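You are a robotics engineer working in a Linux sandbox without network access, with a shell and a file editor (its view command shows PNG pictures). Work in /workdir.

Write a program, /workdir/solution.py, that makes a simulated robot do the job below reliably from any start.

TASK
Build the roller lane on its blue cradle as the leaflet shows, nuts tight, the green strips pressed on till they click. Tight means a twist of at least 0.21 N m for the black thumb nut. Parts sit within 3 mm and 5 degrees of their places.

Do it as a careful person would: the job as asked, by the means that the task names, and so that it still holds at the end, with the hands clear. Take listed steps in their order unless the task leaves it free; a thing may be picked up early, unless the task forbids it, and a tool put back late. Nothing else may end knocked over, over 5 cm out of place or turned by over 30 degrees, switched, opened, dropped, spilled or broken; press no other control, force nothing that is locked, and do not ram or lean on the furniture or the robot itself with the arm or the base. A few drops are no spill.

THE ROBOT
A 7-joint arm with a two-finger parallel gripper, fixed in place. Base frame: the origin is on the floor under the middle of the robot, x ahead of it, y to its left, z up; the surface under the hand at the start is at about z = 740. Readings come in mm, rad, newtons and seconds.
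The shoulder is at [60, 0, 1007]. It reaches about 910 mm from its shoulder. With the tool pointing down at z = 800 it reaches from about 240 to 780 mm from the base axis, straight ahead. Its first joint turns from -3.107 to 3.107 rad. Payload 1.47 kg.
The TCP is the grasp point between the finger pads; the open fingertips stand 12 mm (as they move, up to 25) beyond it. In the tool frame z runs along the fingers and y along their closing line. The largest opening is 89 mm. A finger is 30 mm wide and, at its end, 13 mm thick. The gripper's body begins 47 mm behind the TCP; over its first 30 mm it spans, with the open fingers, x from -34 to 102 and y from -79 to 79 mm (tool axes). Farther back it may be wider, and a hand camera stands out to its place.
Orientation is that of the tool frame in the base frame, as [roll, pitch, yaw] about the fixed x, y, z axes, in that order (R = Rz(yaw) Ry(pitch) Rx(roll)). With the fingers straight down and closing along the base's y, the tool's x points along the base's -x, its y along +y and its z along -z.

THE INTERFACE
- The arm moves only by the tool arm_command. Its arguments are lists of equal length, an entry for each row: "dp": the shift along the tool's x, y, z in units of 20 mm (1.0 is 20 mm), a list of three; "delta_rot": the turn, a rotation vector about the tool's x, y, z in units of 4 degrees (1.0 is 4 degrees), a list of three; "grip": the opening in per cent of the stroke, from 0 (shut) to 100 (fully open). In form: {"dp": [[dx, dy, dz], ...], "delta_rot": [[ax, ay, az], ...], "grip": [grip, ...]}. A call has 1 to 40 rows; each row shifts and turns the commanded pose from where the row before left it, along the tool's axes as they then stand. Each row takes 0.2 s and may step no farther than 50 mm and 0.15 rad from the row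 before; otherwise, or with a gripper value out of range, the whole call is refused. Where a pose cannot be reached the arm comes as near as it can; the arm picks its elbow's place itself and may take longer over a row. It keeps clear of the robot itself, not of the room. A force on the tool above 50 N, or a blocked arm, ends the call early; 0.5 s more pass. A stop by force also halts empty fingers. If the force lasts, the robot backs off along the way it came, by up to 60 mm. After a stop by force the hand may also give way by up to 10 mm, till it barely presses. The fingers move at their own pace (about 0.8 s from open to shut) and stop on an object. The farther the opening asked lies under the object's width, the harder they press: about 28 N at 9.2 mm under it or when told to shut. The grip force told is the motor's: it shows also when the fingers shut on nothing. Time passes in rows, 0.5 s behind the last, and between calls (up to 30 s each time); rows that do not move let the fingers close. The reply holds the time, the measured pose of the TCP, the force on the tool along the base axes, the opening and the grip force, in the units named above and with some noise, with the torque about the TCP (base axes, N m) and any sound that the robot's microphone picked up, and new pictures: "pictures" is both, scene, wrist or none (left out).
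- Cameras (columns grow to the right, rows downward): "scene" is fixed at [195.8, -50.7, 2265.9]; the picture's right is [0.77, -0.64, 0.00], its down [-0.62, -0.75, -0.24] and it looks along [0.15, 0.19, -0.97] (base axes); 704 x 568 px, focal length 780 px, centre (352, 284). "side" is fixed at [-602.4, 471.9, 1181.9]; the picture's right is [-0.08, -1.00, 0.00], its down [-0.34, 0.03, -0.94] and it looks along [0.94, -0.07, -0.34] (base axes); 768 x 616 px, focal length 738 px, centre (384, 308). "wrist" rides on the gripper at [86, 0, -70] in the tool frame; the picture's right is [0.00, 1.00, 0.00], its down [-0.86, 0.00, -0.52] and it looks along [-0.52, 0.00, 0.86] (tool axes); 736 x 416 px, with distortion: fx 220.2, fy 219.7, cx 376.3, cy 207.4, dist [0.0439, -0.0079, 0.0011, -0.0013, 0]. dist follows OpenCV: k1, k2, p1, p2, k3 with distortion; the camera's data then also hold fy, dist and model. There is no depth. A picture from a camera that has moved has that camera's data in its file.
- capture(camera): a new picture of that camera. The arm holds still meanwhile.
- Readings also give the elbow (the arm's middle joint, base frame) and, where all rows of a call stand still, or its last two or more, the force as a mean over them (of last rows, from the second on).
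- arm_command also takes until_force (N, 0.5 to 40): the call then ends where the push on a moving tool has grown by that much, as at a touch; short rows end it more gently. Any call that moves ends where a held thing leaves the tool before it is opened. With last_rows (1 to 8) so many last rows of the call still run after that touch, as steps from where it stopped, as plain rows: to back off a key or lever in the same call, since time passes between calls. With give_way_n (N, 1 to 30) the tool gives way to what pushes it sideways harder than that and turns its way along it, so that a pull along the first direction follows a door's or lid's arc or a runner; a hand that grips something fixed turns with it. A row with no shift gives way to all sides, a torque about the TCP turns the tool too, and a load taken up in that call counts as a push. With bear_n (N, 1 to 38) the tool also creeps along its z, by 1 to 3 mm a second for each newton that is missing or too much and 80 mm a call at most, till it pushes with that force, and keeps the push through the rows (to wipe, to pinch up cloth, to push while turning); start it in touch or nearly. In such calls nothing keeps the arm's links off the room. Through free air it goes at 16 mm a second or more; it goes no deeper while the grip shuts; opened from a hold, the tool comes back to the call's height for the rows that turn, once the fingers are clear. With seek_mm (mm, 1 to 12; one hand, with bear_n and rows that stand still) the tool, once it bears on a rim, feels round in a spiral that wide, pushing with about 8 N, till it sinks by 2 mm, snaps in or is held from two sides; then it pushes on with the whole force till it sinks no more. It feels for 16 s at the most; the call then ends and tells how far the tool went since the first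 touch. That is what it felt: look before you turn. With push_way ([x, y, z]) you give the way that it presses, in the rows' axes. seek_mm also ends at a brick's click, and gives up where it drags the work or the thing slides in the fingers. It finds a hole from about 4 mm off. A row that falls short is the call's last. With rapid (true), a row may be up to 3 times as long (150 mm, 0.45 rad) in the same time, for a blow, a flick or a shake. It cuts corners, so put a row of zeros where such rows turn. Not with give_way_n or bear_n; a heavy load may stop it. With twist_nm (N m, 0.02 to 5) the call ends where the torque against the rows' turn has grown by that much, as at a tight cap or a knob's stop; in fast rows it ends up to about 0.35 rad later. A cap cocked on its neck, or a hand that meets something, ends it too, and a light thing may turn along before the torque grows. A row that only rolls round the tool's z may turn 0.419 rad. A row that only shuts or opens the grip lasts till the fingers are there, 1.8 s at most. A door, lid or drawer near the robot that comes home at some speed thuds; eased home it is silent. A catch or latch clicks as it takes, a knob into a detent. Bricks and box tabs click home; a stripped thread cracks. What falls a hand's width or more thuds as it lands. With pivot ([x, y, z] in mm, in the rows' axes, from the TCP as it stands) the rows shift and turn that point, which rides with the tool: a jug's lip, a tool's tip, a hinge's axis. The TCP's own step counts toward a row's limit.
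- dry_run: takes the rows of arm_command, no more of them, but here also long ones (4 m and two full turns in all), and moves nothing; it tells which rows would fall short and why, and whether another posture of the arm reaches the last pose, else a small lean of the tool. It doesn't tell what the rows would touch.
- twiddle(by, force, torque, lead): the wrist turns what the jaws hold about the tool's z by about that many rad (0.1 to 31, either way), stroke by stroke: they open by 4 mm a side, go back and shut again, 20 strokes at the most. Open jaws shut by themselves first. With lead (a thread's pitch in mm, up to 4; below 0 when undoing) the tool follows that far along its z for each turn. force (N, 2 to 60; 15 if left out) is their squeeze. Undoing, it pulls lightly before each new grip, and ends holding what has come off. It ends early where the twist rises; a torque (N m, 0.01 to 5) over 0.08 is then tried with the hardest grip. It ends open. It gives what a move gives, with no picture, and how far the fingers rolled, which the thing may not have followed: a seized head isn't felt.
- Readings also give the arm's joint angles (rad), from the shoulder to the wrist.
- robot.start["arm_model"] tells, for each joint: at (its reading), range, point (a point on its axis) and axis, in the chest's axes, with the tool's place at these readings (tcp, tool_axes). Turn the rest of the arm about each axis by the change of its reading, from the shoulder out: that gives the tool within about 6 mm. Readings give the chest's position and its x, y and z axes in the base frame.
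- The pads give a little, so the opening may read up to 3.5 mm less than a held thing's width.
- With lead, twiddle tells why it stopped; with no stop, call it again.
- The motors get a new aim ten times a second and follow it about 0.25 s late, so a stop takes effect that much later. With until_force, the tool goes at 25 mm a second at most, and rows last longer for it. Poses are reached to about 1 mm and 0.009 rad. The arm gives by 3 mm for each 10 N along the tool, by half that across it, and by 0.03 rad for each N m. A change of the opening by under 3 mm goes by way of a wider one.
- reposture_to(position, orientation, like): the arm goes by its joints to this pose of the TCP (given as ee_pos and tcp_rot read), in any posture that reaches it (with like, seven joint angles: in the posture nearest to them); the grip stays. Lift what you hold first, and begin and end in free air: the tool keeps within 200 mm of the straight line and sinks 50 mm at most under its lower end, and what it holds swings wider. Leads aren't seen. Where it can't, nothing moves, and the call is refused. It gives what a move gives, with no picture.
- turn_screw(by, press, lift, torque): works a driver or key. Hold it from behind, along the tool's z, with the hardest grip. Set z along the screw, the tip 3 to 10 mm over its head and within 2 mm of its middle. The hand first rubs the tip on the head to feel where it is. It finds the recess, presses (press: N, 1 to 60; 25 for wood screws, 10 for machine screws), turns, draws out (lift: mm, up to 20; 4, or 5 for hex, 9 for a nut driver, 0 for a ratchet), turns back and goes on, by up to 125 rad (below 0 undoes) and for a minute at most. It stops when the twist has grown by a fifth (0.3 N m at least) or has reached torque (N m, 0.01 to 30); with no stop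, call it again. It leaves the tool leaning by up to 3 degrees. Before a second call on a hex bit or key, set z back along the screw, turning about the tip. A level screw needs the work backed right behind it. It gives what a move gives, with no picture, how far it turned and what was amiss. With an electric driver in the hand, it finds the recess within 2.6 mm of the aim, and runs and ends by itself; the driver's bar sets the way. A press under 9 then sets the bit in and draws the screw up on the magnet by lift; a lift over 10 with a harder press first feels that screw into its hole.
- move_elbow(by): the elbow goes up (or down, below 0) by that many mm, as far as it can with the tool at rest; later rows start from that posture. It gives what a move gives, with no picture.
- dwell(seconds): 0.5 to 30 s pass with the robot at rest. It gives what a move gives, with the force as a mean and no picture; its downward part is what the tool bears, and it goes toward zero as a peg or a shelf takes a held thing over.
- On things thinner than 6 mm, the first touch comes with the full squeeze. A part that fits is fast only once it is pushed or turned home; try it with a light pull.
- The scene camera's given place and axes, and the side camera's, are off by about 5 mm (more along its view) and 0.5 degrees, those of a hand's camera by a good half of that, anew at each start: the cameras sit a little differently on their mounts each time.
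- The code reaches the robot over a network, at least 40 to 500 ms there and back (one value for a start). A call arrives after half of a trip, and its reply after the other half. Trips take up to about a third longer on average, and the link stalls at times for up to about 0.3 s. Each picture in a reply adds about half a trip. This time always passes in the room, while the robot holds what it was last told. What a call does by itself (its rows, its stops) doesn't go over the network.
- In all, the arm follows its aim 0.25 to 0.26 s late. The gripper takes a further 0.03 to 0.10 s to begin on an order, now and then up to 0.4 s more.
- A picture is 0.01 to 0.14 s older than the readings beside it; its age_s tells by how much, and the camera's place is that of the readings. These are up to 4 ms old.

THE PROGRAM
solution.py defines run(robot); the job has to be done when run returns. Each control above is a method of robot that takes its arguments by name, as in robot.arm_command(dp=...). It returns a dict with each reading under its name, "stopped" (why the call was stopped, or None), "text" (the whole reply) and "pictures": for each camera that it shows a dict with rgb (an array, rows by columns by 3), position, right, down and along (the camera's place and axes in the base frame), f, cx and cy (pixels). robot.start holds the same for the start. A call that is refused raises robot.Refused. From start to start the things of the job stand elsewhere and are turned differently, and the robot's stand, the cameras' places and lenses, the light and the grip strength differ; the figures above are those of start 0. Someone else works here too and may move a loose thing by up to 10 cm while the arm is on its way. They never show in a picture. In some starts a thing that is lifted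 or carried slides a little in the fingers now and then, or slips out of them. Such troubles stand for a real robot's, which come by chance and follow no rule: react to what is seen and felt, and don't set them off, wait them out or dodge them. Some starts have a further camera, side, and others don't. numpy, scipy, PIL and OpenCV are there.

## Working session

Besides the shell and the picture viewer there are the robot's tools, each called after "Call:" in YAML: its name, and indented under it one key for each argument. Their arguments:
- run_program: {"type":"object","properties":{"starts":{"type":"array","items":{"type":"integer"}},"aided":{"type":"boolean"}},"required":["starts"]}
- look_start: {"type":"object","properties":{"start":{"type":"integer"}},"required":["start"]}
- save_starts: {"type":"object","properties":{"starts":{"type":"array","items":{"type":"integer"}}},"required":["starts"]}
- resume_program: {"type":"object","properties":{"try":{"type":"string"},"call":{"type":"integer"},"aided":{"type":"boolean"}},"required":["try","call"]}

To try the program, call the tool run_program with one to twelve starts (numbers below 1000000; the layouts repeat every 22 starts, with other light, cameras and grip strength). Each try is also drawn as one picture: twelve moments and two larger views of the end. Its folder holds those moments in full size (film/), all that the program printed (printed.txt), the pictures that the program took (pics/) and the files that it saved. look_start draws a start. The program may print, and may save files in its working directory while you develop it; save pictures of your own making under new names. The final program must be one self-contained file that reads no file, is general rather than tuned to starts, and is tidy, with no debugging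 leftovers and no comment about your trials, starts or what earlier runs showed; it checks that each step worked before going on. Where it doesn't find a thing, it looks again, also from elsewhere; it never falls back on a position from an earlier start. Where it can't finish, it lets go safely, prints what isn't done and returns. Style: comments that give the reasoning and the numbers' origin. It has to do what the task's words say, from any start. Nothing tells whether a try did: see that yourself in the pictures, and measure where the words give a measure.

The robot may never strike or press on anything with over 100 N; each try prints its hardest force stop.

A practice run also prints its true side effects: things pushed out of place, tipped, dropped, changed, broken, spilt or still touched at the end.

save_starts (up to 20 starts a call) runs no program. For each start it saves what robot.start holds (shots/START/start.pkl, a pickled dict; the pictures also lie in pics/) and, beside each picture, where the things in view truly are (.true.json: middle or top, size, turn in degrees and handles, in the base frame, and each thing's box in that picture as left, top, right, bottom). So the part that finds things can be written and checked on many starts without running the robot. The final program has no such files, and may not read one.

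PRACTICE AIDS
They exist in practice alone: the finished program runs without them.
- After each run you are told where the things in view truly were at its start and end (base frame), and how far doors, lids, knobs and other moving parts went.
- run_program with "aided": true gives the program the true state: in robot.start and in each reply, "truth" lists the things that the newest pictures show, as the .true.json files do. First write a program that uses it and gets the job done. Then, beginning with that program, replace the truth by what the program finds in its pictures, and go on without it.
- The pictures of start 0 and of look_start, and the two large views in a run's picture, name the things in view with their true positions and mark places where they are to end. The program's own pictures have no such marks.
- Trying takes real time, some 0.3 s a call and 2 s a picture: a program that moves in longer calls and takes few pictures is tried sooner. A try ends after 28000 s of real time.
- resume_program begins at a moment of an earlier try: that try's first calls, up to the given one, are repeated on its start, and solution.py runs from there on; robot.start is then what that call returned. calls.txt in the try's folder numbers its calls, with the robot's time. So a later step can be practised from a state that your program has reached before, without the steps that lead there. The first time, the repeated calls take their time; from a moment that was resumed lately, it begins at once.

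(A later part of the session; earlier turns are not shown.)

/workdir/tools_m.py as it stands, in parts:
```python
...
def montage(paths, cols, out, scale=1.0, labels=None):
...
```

```bash
cd /workdir; ls -la . src dev runs runs/007_start0 | head -120; cat src/10_geom.py src/30_arm.py
```

```text
.:
total 60
drwxr-xr-x  9 agent agent  4096 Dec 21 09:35 .
drwxr-xr-x 22 root  root   4096 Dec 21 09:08 ..
drwxr-xr-x  2 agent agent  4096 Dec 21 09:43 dev
-rw-r--r--  1 agent agent   861 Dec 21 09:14 lay.py
drwxr-xr-x  2 agent agent  4096 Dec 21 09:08 pics
drwxr-xr-x  7 agent agent  4096 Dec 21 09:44 runs
drwxr-xr-x 26 agent agent  4096 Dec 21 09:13 shots
-rw-r--r--  1 agent agent 12591 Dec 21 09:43 solution.py
drwxr-xr-x  2 agent agent  4096 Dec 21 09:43 src
drwxr-xr-x  3 agent agent  4096 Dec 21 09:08 start0
drwxr-xr-x  2 agent agent  4096 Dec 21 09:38 tmp
-rw-r--r--  1 agent agent   628 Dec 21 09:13 tools_m.py

dev:
total 44
drwxr-xr-x 2 agent agent 4096 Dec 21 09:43 .
drwxr-xr-x 9 agent agent 4096 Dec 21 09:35 ..
-rw-r--r-- 1 agent agent 2702 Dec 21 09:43 arm1.py
-rw-r--r-- 1 agent agent 1560 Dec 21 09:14 base0.py
-rw-r--r-- 1 agent agent  111 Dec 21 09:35 hdr.py
-rw-r--r-- 1 agent agent 1296 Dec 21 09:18 kin0.py
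-rw-r--r-- 1 agent agent 1488 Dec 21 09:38 m1.py
-rw-r--r-- 1 agent agent 3550 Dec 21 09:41 m2.py
-rw-r--r-- 1 agent agent 5816 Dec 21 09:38 meas.py
-rw-r--r-- 1 agent agent 1426 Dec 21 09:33 ortho.py

runs:
total 28
drwxr-xr-x 7 agent agent 4096 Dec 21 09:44 .
drwxr-xr-x 9 agent agent 4096 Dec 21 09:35 ..
drwxr-xr-x 4 agent agent 4096 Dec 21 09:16 003_start0
drwxr-xr-x 4 agent agent 4096 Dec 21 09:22 004_start0
drwxr-xr-x 4 agent agent 4096 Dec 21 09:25 005_start0
drwxr-xr-x 4 agent agent 4096 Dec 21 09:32 006_start0
drwxr-xr-x 4 agent agent 4096 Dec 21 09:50 007_start0

runs/007_start0:
total 19312
drwxr-xr-x 4 agent agent     4096 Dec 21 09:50 .
drwxr-xr-x 7 agent agent     4096 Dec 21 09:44 ..
-rw-r--r-- 1 agent agent     1769 Jan  1  1970 calls.txt
drwxr-xr-x 2 agent agent     4096 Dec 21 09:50 film
-rw-r--r-- 1 agent agent  1336230 Jan  1  1970 film.png
drwxr-xr-x 2 agent agent     4096 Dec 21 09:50 pics
-rw-r--r-- 1 agent agent    11955 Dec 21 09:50 printed.txt
-rw-r--r-- 1 agent agent    12591 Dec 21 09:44 solution.py
-rw-r--r-- 1 agent agent 18383875 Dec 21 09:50 views.pkl

src:
total 20
drwxr-xr-x 2 agent agent 4096 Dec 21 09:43 .
drwxr-xr-x 9 agent agent 4096 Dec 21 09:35 ..
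-rw-r--r-- 1 agent agent 5570 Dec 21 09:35 10_geom.py
-rw-r--r-- 1 agent agent 2506 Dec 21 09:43 30_arm.py
# ---------------------------------------------------------------- geometry

UP = np.array([0.0, 0.0, 1.0])


def frame(p=(0, 0, 0), R=None):
    T = np.eye(4)
    T[:3, 3] = p
    if R is not None:
        T[:3, :3] = R
    return T


def spin(axis, degrees):
    """A turn about the x, y or z axis (0, 1, 2), as a frame."""
    return frame(R=Rotation.from_rotvec(np.eye(3)[axis] * np.radians(degrees)).as_matrix())


def shift(x=0.0, y=0.0, z=0.0):
    return frame((x, y, z))


def inv(T):
    return frame(-T[:3, :3].T @ T[:3, 3], T[:3, :3].T)


def apply(T, points):
    return np.asarray(points, float) @ T[:3, :3].T + T[:3, 3]


def unit(v):
    v = np.asarray(v, float)
    return v / np.maximum(np.linalg.norm(v, axis=-1, keepdims=True), 1e-9)


def nudged(T, d):
    """T shifted by d[:3] and turned by d[3:], both in its own axes."""
    return T @ frame(d[:3], Rotation.from_rotvec(d[3:]).as_matrix())


def heading(v):
    return np.degrees(np.arctan2(v[1], v[0]))


def angle_between(A, B):
    return np.degrees(Rotation.from_matrix(A[:3, :3].T @ B[:3, :3]).magnitude())


def lifted(T, dz):
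    return shift(z=dz) @ T


class Shape:
    """A part made of boxes and cylinders, with points sampled along its edges.

    A box is (x0, x1, y0, y1, z0, z1), a cylinder (axis, centre, radius, from, to) and a hole the
    rim (centre, radius) in a face that looks up.  The first `painted` solids, boxes before
    cylinders, have the part's colour; only their outline is sought by colour."""

    def __init__(self, colour, boxes=(), cylinders=(), holes=(), painted=None, step=4.0):
        self.colour, self.step = colour, step
        self.boxes = [np.array(b, float).reshape(3, 2) for b in boxes]
        self.cylinders = [(a, np.array(c, float), r, lo, hi) for a, c, r, lo, hi in cylinders]
        count = len(self.boxes) + len(self.cylinders)
        self.painted = np.arange(count + 1) < (count if painted is None else painted)
        self.painted[-1] = True                       # holes carry the index -1
        self.planes, self.corners, rows = [], [], []
        eye = np.eye(3)
        for k, b in enumerate(self.boxes):
            self.planes.append((np.vstack([-eye, eye]), np.r_[-b[:, 0], b[:, 1]]))
            self.corners.append(np.array(list(itertools.product(*b))))
            for a, i, j in itertools.product(range(3), (0, 1), (0, 1)):
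                u, v = (a + 1) % 3, (a + 2) % 3
                for s in self._along(*b[a]):
                    rows.append(np.r_[eye[a] * s + eye[u] * b[u, i] + eye[v] * b[v, j], eye[a],
                                      eye[u] * (2 * i - 1), eye[v] * (2 * j - 1), k])
        for k, (a, c, r, lo, hi) in enumerate(self.cylinders, len(self.boxes)):
            ring = self._ring(a, 16)
            self.planes.append((np.vstack([ring, -eye[a], eye[a]]),
                                np.r_[ring @ c + 0.97 * r, -lo, hi]))
            self.corners.append(np.vstack([c + r * ring + eye[a] * s for s in (lo, hi)]))
            for n, (s, sign) in itertools.product(self._ring(a, 32 if r > 6 else 12), ((lo, -1), (hi, 1))):
                rows.append(np.r_[c + r * n + eye[a] * s, np.cross(eye[a], n), n, sign * eye[a], k])
        for c, r in holes:
            rows += [np.r_[c + r * n, np.cross(UP, n), -n, UP, -1] for n in self._ring(2, 16)]
        rows = np.array(rows)
        # An edge that lies in or on another solid of the part is only a seam.
        seam = np.zeros(len(rows), bool)
        for k, (n, d) in enumerate(self.planes):
            seam |= (rows[:, :3] @ n.T <= d + 0.05).all(1) & (rows[:, 12] != k) & (rows[:, 12] >= 0)
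        self.edges = rows[~seam]
        self.hull = np.vstack(self.corners)

    def _along(self, lo, hi):
        n = int((hi - lo) / self.step + 0.37)
        return lo + (np.arange(n) + 0.5) * (hi - lo) / max(n, 1)

    @staticmethod
    def _ring(axis, n):
        t = (np.arange(n) + 0.5) * 2 * np.pi / n
        return np.roll(np.c_[np.zeros(n), np.cos(t), np.sin(t)], axis, axis=1)

    def hides(self, eye, points, margin=0.0):
        """Which points the part hides from the eye (all in the part's frame)."""
        hidden = np.zeros(len(points), bool)
        ray = points - eye
        reach = 1 - 0.3 / np.linalg.norm(ray, axis=1)
        for n, d in self.planes:
            speed = ray @ n.T
            speed[np.abs(speed) < 1e-9] = 1e-9
            t = (d + margin - 0.02 - n @ eye) / speed
            enter = np.where(speed < 0, t, 0.0).max(1)
            leave = np.where(speed > 0, t, 1.0).min(1)
            hidden |= enter < np.minimum(leave, reach)
        return hidden

    def seen_edges(self, eye):
        """Edge points that face the eye: place, tangent, outward way, and whether on the painted outline."""
        e = self.edges
        to_eye = eye - e[:, :3]
        a, b = (e[:, 6:9] * to_eye).sum(1) > 0, (e[:, 9:12] * to_eye).sum(1) > 0
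        parts = [np.c_[e[:, :6], e[:, 6:9] + e[:, 9:12], (a ^ b) & self.painted[e[:, 12].astype(int)]][a | b]]
        for k, (axis, c, r, lo, hi) in enumerate(self.cylinders, len(self.boxes)):
            t = np.eye(3)[axis]
            w = (eye - c) * (1 - t)
            cos = r / max(np.linalg.norm(w), r)
            for side in (-1, 1):
                n = cos * unit(w) + side * np.sqrt(1 - cos * cos) * np.cross(t, unit(w))
                parts += [np.r_[c + r * n + t * s, t, n, self.painted[k]][None] for s in self._along(lo, hi)]
        e = np.vstack(parts)
        e = e[~self.hides(eye, e[:, :3])]
        return e[:, :3], e[:, 3:6], e[:, 6:9], e[:, 9] > 0
# ---------------------------------------------------------------- the arm

STROKE = 89.0


def tip_depth(width):
    """How far the fingertips stand beyond the TCP: they swing on 52.6 mm links, deepest at 20 mm."""
    return 25.2 - 52.6 + np.sqrt(52.6 ** 2 - ((width - 20) / 2) ** 2)


def hand_down(p, facing, lean=0.0):
    """The tool at p with its fingers down and its camera looking toward `facing` (degrees)."""
    return frame(p) @ spin(2, facing) @ spin(1, 180 + lean)


class Kinematics:
    """The arm with its elbow straight above the shoulder-wrist line (third joint at 0)."""

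    def __init__(self, start):
        model, chest = start["arm_model"], np.array(start["chest position"])
        self.at, self.limits = np.array(model["at"]), np.array(model["range"])
        self.points, self.axes = np.array(model["point"]) + chest, unit(model["axis"])
        self.tool = frame(np.array(model["tcp"]) + chest,
                          Rotation.from_matrix(np.array(model["tool_axes"]).T).as_matrix())
        self.shoulder = self.points[0]

    def forward(self, q):
        T, points, axes = np.eye(4), [], []
        turns = Rotation.from_rotvec(self.axes * (q - self.at)[:, None]).as_matrix()
        for point, axis, R in zip(self.points, self.axes, turns):
            points.append(apply(T, point))
            axes.append(T[:3, :3] @ axis)
            T = T @ frame(point - R @ point, R)
        return T @ self.tool, np.array(points), np.array(axes)

    def solve(self, T):
        """Joint angles for a tool pose, or None near a joint's limit or full stretch."""
        bearing = np.radians(heading(T[:3, 3] - self.shoulder))
        q = np.array([bearing, 0.3, 0, 1.8, 0, 1.0, (bearing - np.radians(heading(-T[:3, 0]))) % (2 * np.pi) - np.pi])
        free = [0, 1, 3, 4, 5, 6]
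        for _ in range(40):
            now, points, axes = self.forward(q)
            error = np.r_[T[:3, 3] - now[:3, 3], 300 * Rotation.from_matrix(T[:3, :3] @ now[:3, :3].T).as_rotvec()]
            if np.linalg.norm(error) < 0.1:
                q[6] = (q[6] + np.pi) % (2 * np.pi) - np.pi
                inside = (q > self.limits[:, 0] + 0.08).all() and (q < self.limits[:, 1] - 0.08).all()
                return q if inside and q[3] > 0.55 else None
            J = np.vstack([np.cross(axes, now[:3, 3] - points).T, 300 * axes.T])[:, free]
            d = np.linalg.solve(J.T @ J + 30 * np.eye(6), J.T @ error)
            q[free] += d / max(1.0, np.abs(d).max() / 0.4)
        return None
```

```bash
cd /workdir; cat dev/hdr.py dev/arm1.py dev/meas.py; sed -n '/^def run/,$p' solution.py; cat tools_m.py lay.py
```

```text
import itertools, pickle, sys, time
import cv2
import numpy as np
from scipy.spatial.transform import Rotation
class Arm:
    def __init__(s,robot):
        s.robot=robot; s.kin=Kinematics(robot.start); s.grip=100; s.note(robot.start); s.aim=s.pose.copy(); s.views=[]
    def note(s,r):
        s.r=r; s.pose=frame(r['ee_pos'],Rotation.from_euler('xyz',r['tcp_rot']).as_matrix()); s.width=r['width']
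    def show(s,tag):
        r=s.r; d=inv(s.aim)@s.pose
        extra=[l for l in r['text'].split('\n') if l.split(':')[0] not in ('t','ee_pos','tcp_rot','contact_force','torque','width','gripper_force','joint angles','elbow','chest position','chest axes',"joints allow a turn about the tool's z of")]
        print(f"{r['t']:.1f} {tag} p={r['ee_pos']} e={d[:3,3].round(1)} {np.degrees(Rotation.from_matrix(d[:3,:3]).as_rotvec()).round(2)} F={r['contact_force']} M={r['torque']} w={r['width']} g={r['gripper_force']} q7={r['joint angles'][6]}",extra)
    def move(s,T,step=40,turn=8,width=None,hold=0,tag='move',**kw):
        if width is not None: s.grip=float(np.clip(width/STROKE*100,0,100))
        D=inv(s.aim)@T; rv=Rotation.from_matrix(D[:3,:3]).as_rotvec()
        n=int(min(40-hold,max(1,np.ceil(max(np.linalg.norm(D[:3,3])/step,np.degrees(np.linalg.norm(rv))/turn)))))
        dp=[(Rotation.from_rotvec(rv*i/n).as_matrix().T@D[:3,3]/n/20).tolist() for i in range(n)]+[[0,0,0]]*hold
        dr=[(np.degrees(rv)/n/4).tolist()]*n+[[0,0,0]]*hold
        a0=s.aim
        s.note(s.robot.arm_command(dp=dp,delta_rot=dr,grip=[s.grip]*len(dp),**kw))
        s.aim=T.copy()
        if s.r['stopped']:
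            u=unit(T[:3,3]-a0[:3,3]); s.aim[:3,3]=a0[:3,3]+u*(u@(s.pose[:3,3]-a0[:3,3]))
        if 'bear_n' in kw: s.aim[:3,3]=s.pose[:3,3]
        s.show(tag); return s.r['stopped']
    def jaws(s,w): s.move(s.aim,width=w,tag='jaws')
    def swing(s,T):
        q=s.kin.solve(T)
        s.note(s.robot.reposture_to(position=T[:3,3].tolist(),orientation=Rotation.from_matrix(T[:3,:3]).as_euler('xyz').tolist(),like=q.tolist()))
        s.aim=T.copy(); s.show('swing')
    def travel(s,T,z=880):
        if s.aim[2,3]<z: s.move(lifted(s.aim,z-s.aim[2,3]),step=20)
        s.swing(lifted(T,max(0,z-T[2,3])))
    def reach(s,T,slow=6):
        s.move(lifted(T,slow),step=20); s.move(T,step=1)
    def dwell(s,t=1):
        s.note(s.robot.dwell(seconds=t)); s.show('dwell')
    def look(s,tag=''):
        v=s.robot.capture(camera='wrist')
        s.views.append(dict(tag=tag,p=s.pose[:3,3],R=s.pose[:3,:3],w=s.width,pic=v['pictures']['wrist']))
        pickle.dump(s.views,open('views.pkl','wb'))
    def best(s,*Ts):
        c=[(abs(q[6]),i) for i,q in enumerate(map(s.kin.solve,Ts)) if q is not None]
        return Ts[min(c)[1]]
C=frame((360.4,262.1,740))@spin(2,-44.96)
G=lambda x,y,z,f: hand_down((x,y,z),f)
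exec(open('dev/hdr.py').read()); exec(open('src/10_geom.py').read())
from scipy.optimize import least_squares
from tools_m import montage
from scipy.spatial import cKDTree
cv2.setNumThreads(1)
MODE=dict(sil=False,zmin=None,ch=None)
def tip(w): return 25.2-52.6+np.sqrt(52.6**2-((w-20)/2)**2)
class View:
    def __init__(s,v):
        p=v['pic']; s.pic=p; s.rgb=p['rgb'].astype(np.float32)
        s.given=frame(p['position'],Rotation.from_matrix(np.array([p['right'],p['down'],p['along']]).T).as_matrix())
        s.tool=frame(v['p'],v['R']); s.w=v['w']
        g=np.zeros(s.rgb.shape[:2],np.uint8)
        cv2.fillPoly(g,[np.array([[262,246],[288,246],[298,296],[250,390],[500,390],[452,296],[462,246],[490,246],[560,330],[680,416],[70,416],[190,330]])],1)
        s.mask=g
    def cam(s,m): return nudged(s.given,m)
    def project(s,X,m,K=np.zeros(5)):
        p=s.pic; Y=apply(inv(s.cam(m)),X)
        x,y=Y[...,0]/Y[...,2],Y[...,1]/Y[...,2]; r=x*x+y*y; k1,k2,p1,p2,k3=p['dist']
        g=1+(k1+K[3])*r+(k2+K[4])*r*r
        u=x*g+2*p1*x*y+p2*(r+2*x*x); w=y*g+p1*(r+2*y*y)+2*p2*x*y
        o=np.stack([u*(p['f']+K[0])+p['cx']+K[1],w*(p['fy']+K[0])+p['cy']+K[2]],-1); o[(r>4)|(Y[...,2]<5)]=-99
        return o
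def search(v,uv,n,L):
    s=np.arange(-L-1,L+1.01,0.25)
    pts=(uv[:,None]+n[:,None]*s[None,:,None]).astype(np.float32)
    I=cv2.remap(v.rgb,pts[...,0],pts[...,1],cv2.INTER_CUBIC)
    if MODE['ch'] is not None: I=MODE['ch'](I)
    g=np.linalg.norm(I[:,4:]-I[:,:-4],axis=2); s=s[2:-2]
    k=(g*np.exp(-0.5*(s/L)**2))[:,2:-2].argmax(1)+2; i=np.arange(len(k))
    for _ in range(2):
        k=np.clip(k+(g[i,np.minimum(k+1,len(s)-1)]>g[i,k])*1-(g[i,k-1]>g[i,k])*1,2,len(s)-3)
    a,b,c=g[i,k-2],g[i,k],g[i,k+2]
    off=np.clip(0.5*(a-c)/np.minimum(a-2*b+c,-1e-6),-1,1)*0.5
    ok=(b>8)&(b>=a)&(b>=c)
    return s[k]+off,ok,b
def fit(views,build,par,free,m,K=np.zeros(5),freem=False,freeK=False,Ls=(5,4,3,2,1.5,1.5),maxd=260,pr=True):
    """par: dict incl. x,y,z,yaw"""
    par=dict(par); m=m.copy();K=K.copy()
    def T(par): return frame((par['x'],par['y'],par['z']))@spin(2,par['yaw'])@spin(1,par.get('pitch',0))
    for L in Ls:
        sh=build(par); rows=[];R=[];W=[];VI=[]
        shs={}
        for k in free:
            q=dict(par);q[k]+=1e-3; shs[k]=(build(q) if k not in('x','y','z','yaw','pitch') else sh,T(q))
        for vi,v in enumerate(views):
            eye=apply(inv(T(par)),v.cam(m)[:3,3])
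            P,Tn,O,sil=sh.seen_edges(eye)
            X=apply(T(par),P); uv=v.project(X,m,K); t=v.project(apply(T(par),P+0.1*Tn),m,K)-uv
            n=unit(np.c_[t[:,1],-t[:,0]])
            ok=(uv[:,0]>8)&(uv[:,0]<728)&(uv[:,1]>8)&(uv[:,1]<408)&(np.linalg.norm(P-eye,axis=1)<maxd)
            ok[ok]&=v.mask[uv[ok,1].astype(int),uv[ok,0].astype(int)]==0
            # drop edges with a parallel neighbour
            if ok.sum()<5: continue
            pr_=cKDTree(uv[ok]).query_pairs(6,output_type='ndarray'); idx=np.flatnonzero(ok); a_,b_=idx[pr_[:,0]],idx[pr_[:,1]]
            d3=P[a_]-P[b_]; off3=np.linalg.norm(d3-(d3*Tn[a_]).sum(1)[:,None]*Tn[a_],axis=1)
            hit=(np.abs(((uv[a_]-uv[b_])*n[a_]).sum(1))<2.6)&(np.abs((n[a_]*n[b_]).sum(1))>0.9)&(off3>1.2)
            near=np.zeros(len(P),bool); near[a_[hit]]=True; near[b_[hit]]=True
            if MODE['sil']: ok&=sil
            if MODE['zmin'] is not None: ok&=P[:,2]>MODE['zmin']
            ok&=~near
            if ok.sum()<5: continue
            s,good,b=search(v,uv[ok],n[ok],L)
            J=[]
            bad=False
            for k in free:
                sh2,T2=shs[k]; P2=sh2.seen_edges(eye)[0] if sh2 is not sh else P
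                if len(P2)!=len(P):
                    dd,ii=cKDTree(P2).query(P); P2=np.where(dd[:,None]<0.01,P2[ii],P)
                J.append(((v.project(apply(T2,P2),m,K)-uv)*n).sum(1)[ok]/1e-3)
            if freem:
                for k in range(6):
                    e=1e-3 if k<3 else 1e-5; m2=m.copy();m2[k]+=e
                    J.append(((v.project(X,m2,K)-uv)*n).sum(1)[ok]/e)
            if freeK:
                for k in range(5):
                    K2=K.copy();K2[k]+=1e-5
                    J.append(((v.project(X,m,K2)-uv)*n).sum(1)[ok]/1e-5)
            rows.append(np.array(J).T[good]);R.append(s[good]);W.append(np.minimum(b[good]/40,1));VI+= [vi]*good.sum()
        J=np.vstack(rows);r=np.concatenate(R);w0=np.concatenate(W);d=np.zeros(J.shape[1])
        for it in range(12):
            e=r-J@d; w=w0/(1+(e/(L*0.25))**2)**2
            H=J.T@(J*w[:,None])+1e-2*np.eye(len(d)); d=np.linalg.solve(H,J.T@(w*r))
        for i,k in enumerate(free): par[k]+=d[i]
        i=len(free)
        if freem: m+=d[i:i+6]; i+=6
        if freeK: K+=d[i:]
    sd=np.sqrt(np.diag(np.linalg.inv(H)))*0.3
    if pr:
        print('n',len(r),'mad',np.median(np.abs(e)).round(3),' '.join(f'{k}={par[k]:.2f}({sd[i]:.2f})' for i,k in enumerate(free)))
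        if pr==2: print('per view',[round(float(np.median(np.abs(e[np.array(VI)==i]))),2) for i in sorted(set(VI))])
        if freem: print('mount',m[:3].round(2),np.degrees(m[3:]).round(3),'K',K.round(4))
    return par,m,K
def overlay(v,sh,T,m,s=3,K=np.zeros(5),crop=True):
    eye=apply(inv(T),v.cam(m)[:3,3]); P,Tn,O,sil=sh.seen_edges(eye); uv=v.project(apply(T,P),m,K)
    im=cv2.resize((255*(v.rgb[...,::-1]/255)**0.75).astype(np.uint8),None,fx=s,fy=s,interpolation=cv2.INTER_CUBIC)
    q=((uv+0.5)*s-0.5)
    for (x,y),o in zip(q,sil): cv2.circle(im,(int(x*16),int(y*16)),16,(0,255,255) if o else (255,0,255),-1,cv2.LINE_AA,4)
    if crop:
        q=q[(uv>0).all(1)&(uv[:,0]<736)&(uv[:,1]<416)]
        lo=np.maximum(q.min(0)-30,0).astype(int);hi=(q.max(0)+30).astype(int); im=im[lo[1]:hi[1],lo[0]:hi[0]]
    return im
def TT(par): return frame((par['x'],par['y'],par['z']))@spin(2,par['yaw'])@spin(1,par.get('pitch',0))
def run(robot):
    a=Arm(robot)
    rails=[frame((472.9,374.6,740))@spin(2,-44.96), frame((524,417.5,740))@spin(2,131)@shift(y=8)]
    for src,dst in zip(rails,[C@shift(y=79,z=16), C@spin(2,180)@shift(y=79,z=16)]):
        g=G(0,-29.5,33,0)
        if a.kin.solve(src@g) is None or a.kin.solve(dst@g) is None: g=G(0,-29.5,33,180)
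        a.jaws(22); a.travel(src@g); a.reach(src@g); a.look('rail before'); a.jaws(0); 
        a.move(lifted(a.aim,20),step=5); a.dwell(); a.look('rail held')
        a.travel(dst@g); a.reach(lifted(dst@g,23)); a.look('rail over'); a.dwell()
        a.move(lifted(dst@g,-2),step=1,until_force=5); a.dwell(); a.look('rail down')
        a.jaws(16); a.move(lifted(a.aim,50),step=10); a.look('rail left')
    for src,xy in [((496.55,32.55),(100,-79)),((627,205.3),(-100,-79))]:
        src=frame((*src,740)); dst=C@shift(*xy,19)
        g=G(0,0,58.5,0)
        A=hand_down(apply(src,[0,0,58.5]),200); B=hand_down(apply(dst,[0,0,58.5]),200)
        a.jaws(46); a.travel(A); a.reach(A); a.look('nut before'); a.jaws(0)
        a.move(lifted(a.aim,20),step=5); a.dwell(); a.look('nut held')
        a.travel(B); a.reach(lifted(B,19)); a.look('nut over')
        a.move(lifted(B,-2),step=1,until_force=4); a.dwell(); a.look('nut down')
        print('nut height above seat',a.pose[2,3]-B[2,3])
        for k in range(4):
            r=robot.twiddle(by=31,force=15,torque=0.3,lead=1.25); a.note(r); a.show('twiddle'); print(r.keys()); a.aim=a.pose.copy()
            print('nut height above seat',a.pose[2,3]-B[2,3])
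            if r['stopped'] or 'twist' in r['text']: break
        a.grip=a.width/STROKE*100
        a.look('nut done')
        a.move(lifted(a.aim,50),step=10)
import cv2, numpy as np
def montage(paths, cols, out, scale=1.0, labels=None):
    ims=[cv2.imread(p) if isinstance(p,str) else p for p in paths]
    h=max(i.shape[0] for i in ims); w=max(i.shape[1] for i in ims)
    rows=(len(ims)+cols-1)//cols
    M=np.zeros((rows*h,cols*w,3),np.uint8)
    for k,i in enumerate(ims):
        i=i.copy()
        if labels: cv2.putText(i,str(labels[k]),(5,22),0,0.7,(0,255,255),2)
        M[k//cols*h:k//cols*h+i.shape[0],k%cols*w:k%cols*w+i.shape[1]]=i
    if scale!=1: M=cv2.resize(M,None,fx=scale,fy=scale,interpolation=cv2.INTER_AREA if scale<1 else cv2.INTER_CUBIC)
    cv2.imwrite(out,M)
import pickle,json,numpy as np
def truth(i):
    th={}
    for c in ['scene','wrist','side']:
        try: L=json.load(open(f'shots/{i}/pics/000_{c}.true.json'))['things']
        except FileNotFoundError: continue
        for t in L: th[(t['name'],tuple(t['centre']))]=t
    return list(th.values())
if __name__=='__main__':
  for i in range(22):
    th=truth(i)
    cr=[t for t in th if 'cradle' in t['name']][0]
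    a=np.radians(cr['yaw']);R=np.array([[np.cos(a),np.sin(a)],[-np.sin(a),np.cos(a)]])
    print(i,'base',R@(-np.array(cr['centre'][:2])).round())
    s=''
    for t in sorted(th,key=lambda t:t['name']):
        p=R@(np.array(t['centre'][:2])-cr['centre'][:2])
        if 'cradle' in t['name']: continue
        s+=f" {t['name'].split()[0][:3]}({p[0]:.0f},{p[1]:.0f},{t['centre'][2]-740:.0f},{(t['yaw']-cr['yaw']+180)%360-180:.0f})"
    print(s)
```

```bash
cd /workdir; export OMP_NUM_THREADS=1 OPENBLAS_NUM_THREADS=1; python -c "
import pickle,cv2
from tools_m import montage
V=pickle.load(open('runs/007_start0/views.pkl','rb'))
print([v['tag'] for v in V])
montage([v['pic']['rgb'][...,::-1].copy() for v in V[:5]+V[15:20]],2,'tmp/a.png',1.0,[v['tag'] for v in V[:5]+V[15:20]])
"; cat runs/007_start0/calls.txt; tail -40 runs/007_start0/printed.txt | cut -c1-400
```

```text
['rail before', 'rail held', 'rail over', 'rail down', 'rail left', 'rail before', 'rail held', 'rail over', 'rail down', 'rail left', 'nut before', 'nut held', 'nut over', 'nut down', 'nut done', 'nut before', 'nut held', 'nut over', 'nut down', 'nut done']
1 1.5 s arm_command
2 3.2 s reposture_to
3 5.0 s arm_command
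4 6.8 s arm_command
5 6.9 s capture
6 8.2 s arm_command
7 9.6 s arm_command
8 11.2 s dwell
9 11.2 s capture
10 12.9 s arm_command
11 14.1 s reposture_to
12 15.5 s arm_command
13 17.2 s arm_command
14 17.5 s capture
15 19.2 s dwell
16 25.0 s arm_command
17 26.6 s dwell
18 26.9 s capture
19 27.9 s arm_command
20 29.5 s arm_command
21 29.6 s capture
22 30.7 s arm_command
23 31.9 s arm_command
24 36.2 s reposture_to
25 38.0 s arm_command
26 39.8 s arm_command
27 39.9 s capture
28 41.2 s arm_command
29 42.6 s arm_command
30 44.2 s dwell
31 44.3 s capture
32 46.0 s arm_command
33 48.2 s reposture_to
34 49.6 s arm_command
35 51.4 s arm_command
36 51.5 s capture
37 53.2 s dwell
38 59.0 s arm_command
39 60.6 s dwell
40 60.7 s capture
41 61.8 s arm_command
42 63.4 s arm_command
43 63.5 s capture
44 64.8 s arm_command
45 66.0 s arm_command
46 68.7 s reposture_to
47 70.1 s arm_command
48 71.9 s arm_command
49 72.0 s capture
50 73.3 s arm_command
51 74.7 s arm_command
52 76.2 s dwell
53 76.3 s capture
54 77.8 s arm_command
55 79.7 s reposture_to
56 80.9 s arm_command
57 82.7 s arm_command
58 82.8 s capture
59 87.6 s arm_command
60 89.2 s dwell
61 89.3 s capture
62 91.5 s twiddle
63 91.6 s capture
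64 93.3 s arm_command
65 94.7 s arm_command
66 95.5 s arm_command
67 98.2 s reposture_to
68 99.6 s arm_command
69 101.3 s arm_command
70 101.4 s capture
71 102.7 s arm_command
72 104.1 s arm_command
73 105.7 s dwell
74 105.8 s capture
75 107.4 s arm_command
76 110.2 s reposture_to
77 111.2 s arm_command
78 113.0 s arm_command
79 113.1 s capture
80 114.9 s arm_command
81 116.5 s dwell
82 116.6 s capture
83 193.5 s twiddle
84 260.6 s twiddle
85 305.1 s twiddle
86 305.2 s capture
87 306.9 s arm_command
71.9 move p=[496.2, 32.5, 797.8] e=[-0.3 -0.1  0.7] [-0.02 -0.11  0.23] F=[0.2, -0.2, 0.1] M=[0.0, 0.01, 0.01] w=46.1 g=0.1 q7=-0.314 []
73.3 jaws p=[496.4, 32.4, 798.0] e=[-0.2  0.1  0.5] [-0.02 -0.11  0.23] F=[-0.3, -1.1, 0.5] M=[-0.02, 0.0, -0.03] w=0.3 g=22.9 q7=-0.314 ['mean force: [0.42, -0.12, 0.08]']
74.7 move p=[496.7, 32.0, 818.4] e=[-0.   0.6  0.1] [-0.02 -0.    0.23] F=[-0.2, 0.0, 0.2] M=[0.02, 0.03, -0.02] w=0.3 g=23.2 q7=-0.302 []
76.2 dwell p=[496.7, 32.4, 818.2] e=[0.1 0.2 0.3] [-0.02 -0.11  0.23] F=[0.1, 0.0, -0.3] M=[0.02, -0.02, -0.02] w=0.3 g=23.0 q7=-0.302 ['mean force: [-0.13, 0.01, -0.1]']
77.8 move p=[496.0, 32.1, 880.0] e=[-0.7  0.2  0. ] [-0.02 -0.    0.23] F=[0.2, 0.1, 0.6] M=[-0.01, 0.0, 0.01] w=0.3 g=22.8 q7=-0.272 []
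79.7 swing p=[375.4, 135.3, 880.7] e=[-0.   0.2 -0.7] [ 0.03 -0.   -0.17] F=[0.0, -1.3, -0.2] M=[0.0, 0.03, 0.0] w=0.3 g=22.4 q7=0.049 []
80.9 move p=[375.6, 135.4, 842.7] e=[ 0.2  0.2 -0.2] [-0.09 -0.11 -0.28] F=[-0.7, -1.1, 0.5] M=[-0.02, 0.02, 0.0] w=0.3 g=22.7 q7=0.049 []
82.7 move p=[375.4, 135.4, 836.1] e=[0.  0.2 0.4] [-0.09 -0.11 -0.28] F=[-0.7, -0.8, 0.2] M=[-0.01, 0.01, 0.02] w=0.3 g=23.1 q7=0.049 []
87.6 move p=[375.2, 134.7, 815.8] e=[-0.4  0.7 -0.3] [-0.09  0.   -0.28] F=[0.5, -0.2, 0.2] M=[0.03, 0.04, -0.01] w=0.3 g=23.2 q7=0.049 []
89.2 dwell p=[375.4, 134.7, 816.0] e=[-0.2  0.8 -0.5] [-0.09  0.   -0.28] F=[-0.1, 0.2, -0.7] M=[0.04, -0.02, -0.03] w=0.3 g=23.2 q7=0.049 ['mean force: [0.08, -0.02, -0.13]']
nut height above seat -1.5
91.5 twiddle p=[375.4, 134.8, 816.0] e=[-0.2  0.7 -0.5] [-0.09  0.   -0.28] F=[0.6, -0.3, -1.3] M=[-0.01, 0.01, 0.0] w=0.3 g=23.0 q7=0.049 ['mean force: [0.07, 0.15, -0.02]', 'fingers rolled: 0.0', 'strokes: 0', 'stopped: the jaws are shut, and hold nothing']
dict_keys(['stopped', 'text', 't', 'ee_pos', 'tcp_rot', 'contact_force', 'mean force', 'torque', 'width', 'gripper_force', 'joint angles', 'elbow', 'chest position', 'chest axes', 'fingers rolled', 'strokes', 'truth', 'pictures'])
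nut height above seat -1.5
93.3 move p=[375.2, 135.0, 866.0] e=[-0.1 -0.3 -0. ] [0. 0. 0.] F=[-0.1, 0.0, 0.6] M=[-0.02, 0.0, -0.03] w=0.3 g=22.7 q7=0.047 []
94.7 jaws p=[375.1, 134.8, 866.0] e=[-0.3 -0.1 -0. ] [ 0.  -0.   0.4] F=[1.2, 0.1, -0.1] M=[0.02, 0.0, -0.02] w=45.9 g=0.2 q7=0.052 ['mean force: [0.07, 0.12, -0.27]']
95.5 move p=[375.8, 134.6, 880.4] e=[ 0.3  0.3 -0.4] [0.13 0.06 0.4 ] F=[0.1, 0.6, -0.7] M=[0.0, 0.04, -0.01] w=46.3 g=0.1 q7=0.051 []
98.2 swing p=[626.9, 205.5, 879.6] e=[-0.  -0.2  0.4] [-0.09 -0.    0.12] F=[0.1, 0.7, 0.5] M=[0.0, 0.02, 0.02] w=45.9 g=0.1 q7=0.005 []
99.6 move p=[626.2, 205.3, 804.5] e=[-0.8 -0.3  0. ] [0.03 0.   0.18] F=[-0.1, -0.4, 0.3] M=[-0.03, 0.0, -0.01] w=45.9 g=0.1 q7=0.009 []
101.3 move p=[626.3, 204.4, 798.0] e=[-1.   0.6  0.5] [-0.09 -0.    0.12] F=[-0.4, -0.9, 0.9] M=[0.0, -0.02, -0.01] w=45.9 g=0.1 q7=0.007 []
102.7 jaws p=[626.2, 204.4, 798.0] e=[-1.1  0.6  0.5] [0.03 0.   0.12] F=[0.1, 0.6, 0.2] M=[-0.02, 0.01, 0.02] w=29.5 g=27.6 q7=0.007 ['mean force: [0.05, 0.02, 0.19]']
104.1 move p=[625.7, 206.1, 818.0] e=[-0.9 -1.2  0.5] [-0.09 -0.    0.12] F=[-0.1, 0.1, -0.1] M=[0.02, -0.01, -0.01] w=29.5 g=28.3 q7=0.009 []
105.7 dwell p=[625.7, 206.1, 817.7] e=[-0.9 -1.2  0.8] [-0.09 -0.    0.12] F=[0.1, 0.3, -1.0] M=[0.01, 0.03, -0.01] w=29.5 g=28.0 q7=0.009 ['mean force: [-0.19, 0.03, -0.5]']
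107.4 move p=[626.6, 205.4, 879.5] e=[-0.3 -0.2  0.5] [0.03 0.   0.12] F=[0.9, -0.4, 1.0] M=[-0.02, -0.02, 0.02] w=29.5 g=28.2 q7=0.007 []
110.2 swing p=[234.8, 277.0, 880.7] e=[ 1.   0.2 -0.7] [-0.09 -0.17 -0.11] F=[0.5, 0.6, -0.6] M=[0.01, 0.02, -0.02] w=29.5 g=27.5 q7=0.641 []
111.2 move p=[234.2, 278.5, 841.6] e=[ 0.9 -1.4  0.9] [-0.09 -0.17 -0.11] F=[-0.5, -0.6, 0.0] M=[0.04, 0.0, 0.05] w=29.5 g=28.1 q7=0.644 []
113.0 move p=[234.4, 277.2, 836.8] e=[ 0.7 -0.1 -0.3] [-0.09 -0.17 -0.11] F=[0.9, 0.0, -0.4] M=[0.04, -0.04, 0.0] w=29.5 g=27.8 q7=0.642 []
114.9 move p=[234.2, 276.6, 834.1] e=[0.3 0.4 0. ] [-0.09 -0.17 -0.11] F=[1.7, -0.1, -0.7] M=[-0.01, -0.02, -0.04] w=29.5 g=28.0 q7=0.641 ["stopped in row 6: the force on the tool changed by as much as was asked; the commanded pose now lies on the row's line, as far along as the tool got"]
116.5 dwell p=[234.3, 276.6, 834.1] e=[0.4 0.4 0. ] [-0.09 -0.17 -0.11] F=[-0.3, -0.3, -0.1] M=[0.01, 0.02, 0.03] w=29.5 g=27.8 q7=0.641 ['mean force: [0.19, 0.0, -0.56]']
nut height above seat 16.600000000000023
193.5 twiddle p=[234.6, 276.1, 829.5] e=[0.5 1.  4.6] [8.000e-02 4.000e-02 5.352e+01] F=[-0.8, -0.1, -0.1] M=[0.03, 0.03, 0.0] w=44.8 g=0.1 q7=1.414 ['mean force: [-0.11, 0.02, -0.11]', 'fingers rolled: 17.558', 'strokes: 8']
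dict_keys(['stopped', 'text', 't', 'ee_pos', 'tcp_rot', 'contact_force', 'mean force', 'torque', 'width', 'gripper_force', 'joint angles', 'elbow', 'chest position', 'chest axes', 'fingers rolled', 'strokes', 'truth', 'pictures'])
nut height above seat 12.0
260.6 twiddle p=[234.2, 276.6, 826.0] e=[-0.6 -0.2  3.5] [-5.000e-01 -9.000e-02  9.018e+01] F=[0.2, 0.2, 0.5] M=[0.0, -0.02, 0.0] w=44.8 g=0.0 q7=2.847 ['mean force: [0.08, -0.18, -0.03]', 'fingers rolled: 17.279', 'strokes: 7']
dict_keys(['stopped', 'text', 't', 'ee_pos', 'tcp_rot', 'contact_force', 'mean force', 'torque', 'width', 'gripper_force', 'joint angles', 'elbow', 'chest position', 'chest axes', 'fingers rolled', 'strokes', 'truth', 'pictures'])
nut height above seat 8.5
305.1 twiddle p=[233.9, 276.3, 824.2] e=[0.4 0.1 1.8] [   0.65   -0.16 -125.54] F=[0.4, 0.8, 0.3] M=[0.01, 0.03, -0.01] w=44.8 g=0.1 q7=0.806 ['mean force: [0.06, 0.06, 0.06]', 'fingers rolled: 5.55', 'strokes: 5', 'stopped: the twist at the wrist rose to the torque asked for']
dict_keys(['stopped', 'text', 't', 'ee_pos', 'tcp_rot', 'contact_force', 'mean force', 'torque', 'width', 'gripper_force', 'joint angles', 'elbow', 'chest position', 'chest axes', 'fingers rolled', 'strokes', 'truth', 'pictures'])
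nut height above seat 6.7000000000000455
306.9 move p=[232.7, 276.5, 874.2] e=[-1.2 -0.2  0. ] [0. 0. 0.] F=[-0.1, 0.5, 0.2] M=[0.02, 0.02, 0.0] w=44.8 g=0.1 q7=0.775 []
```

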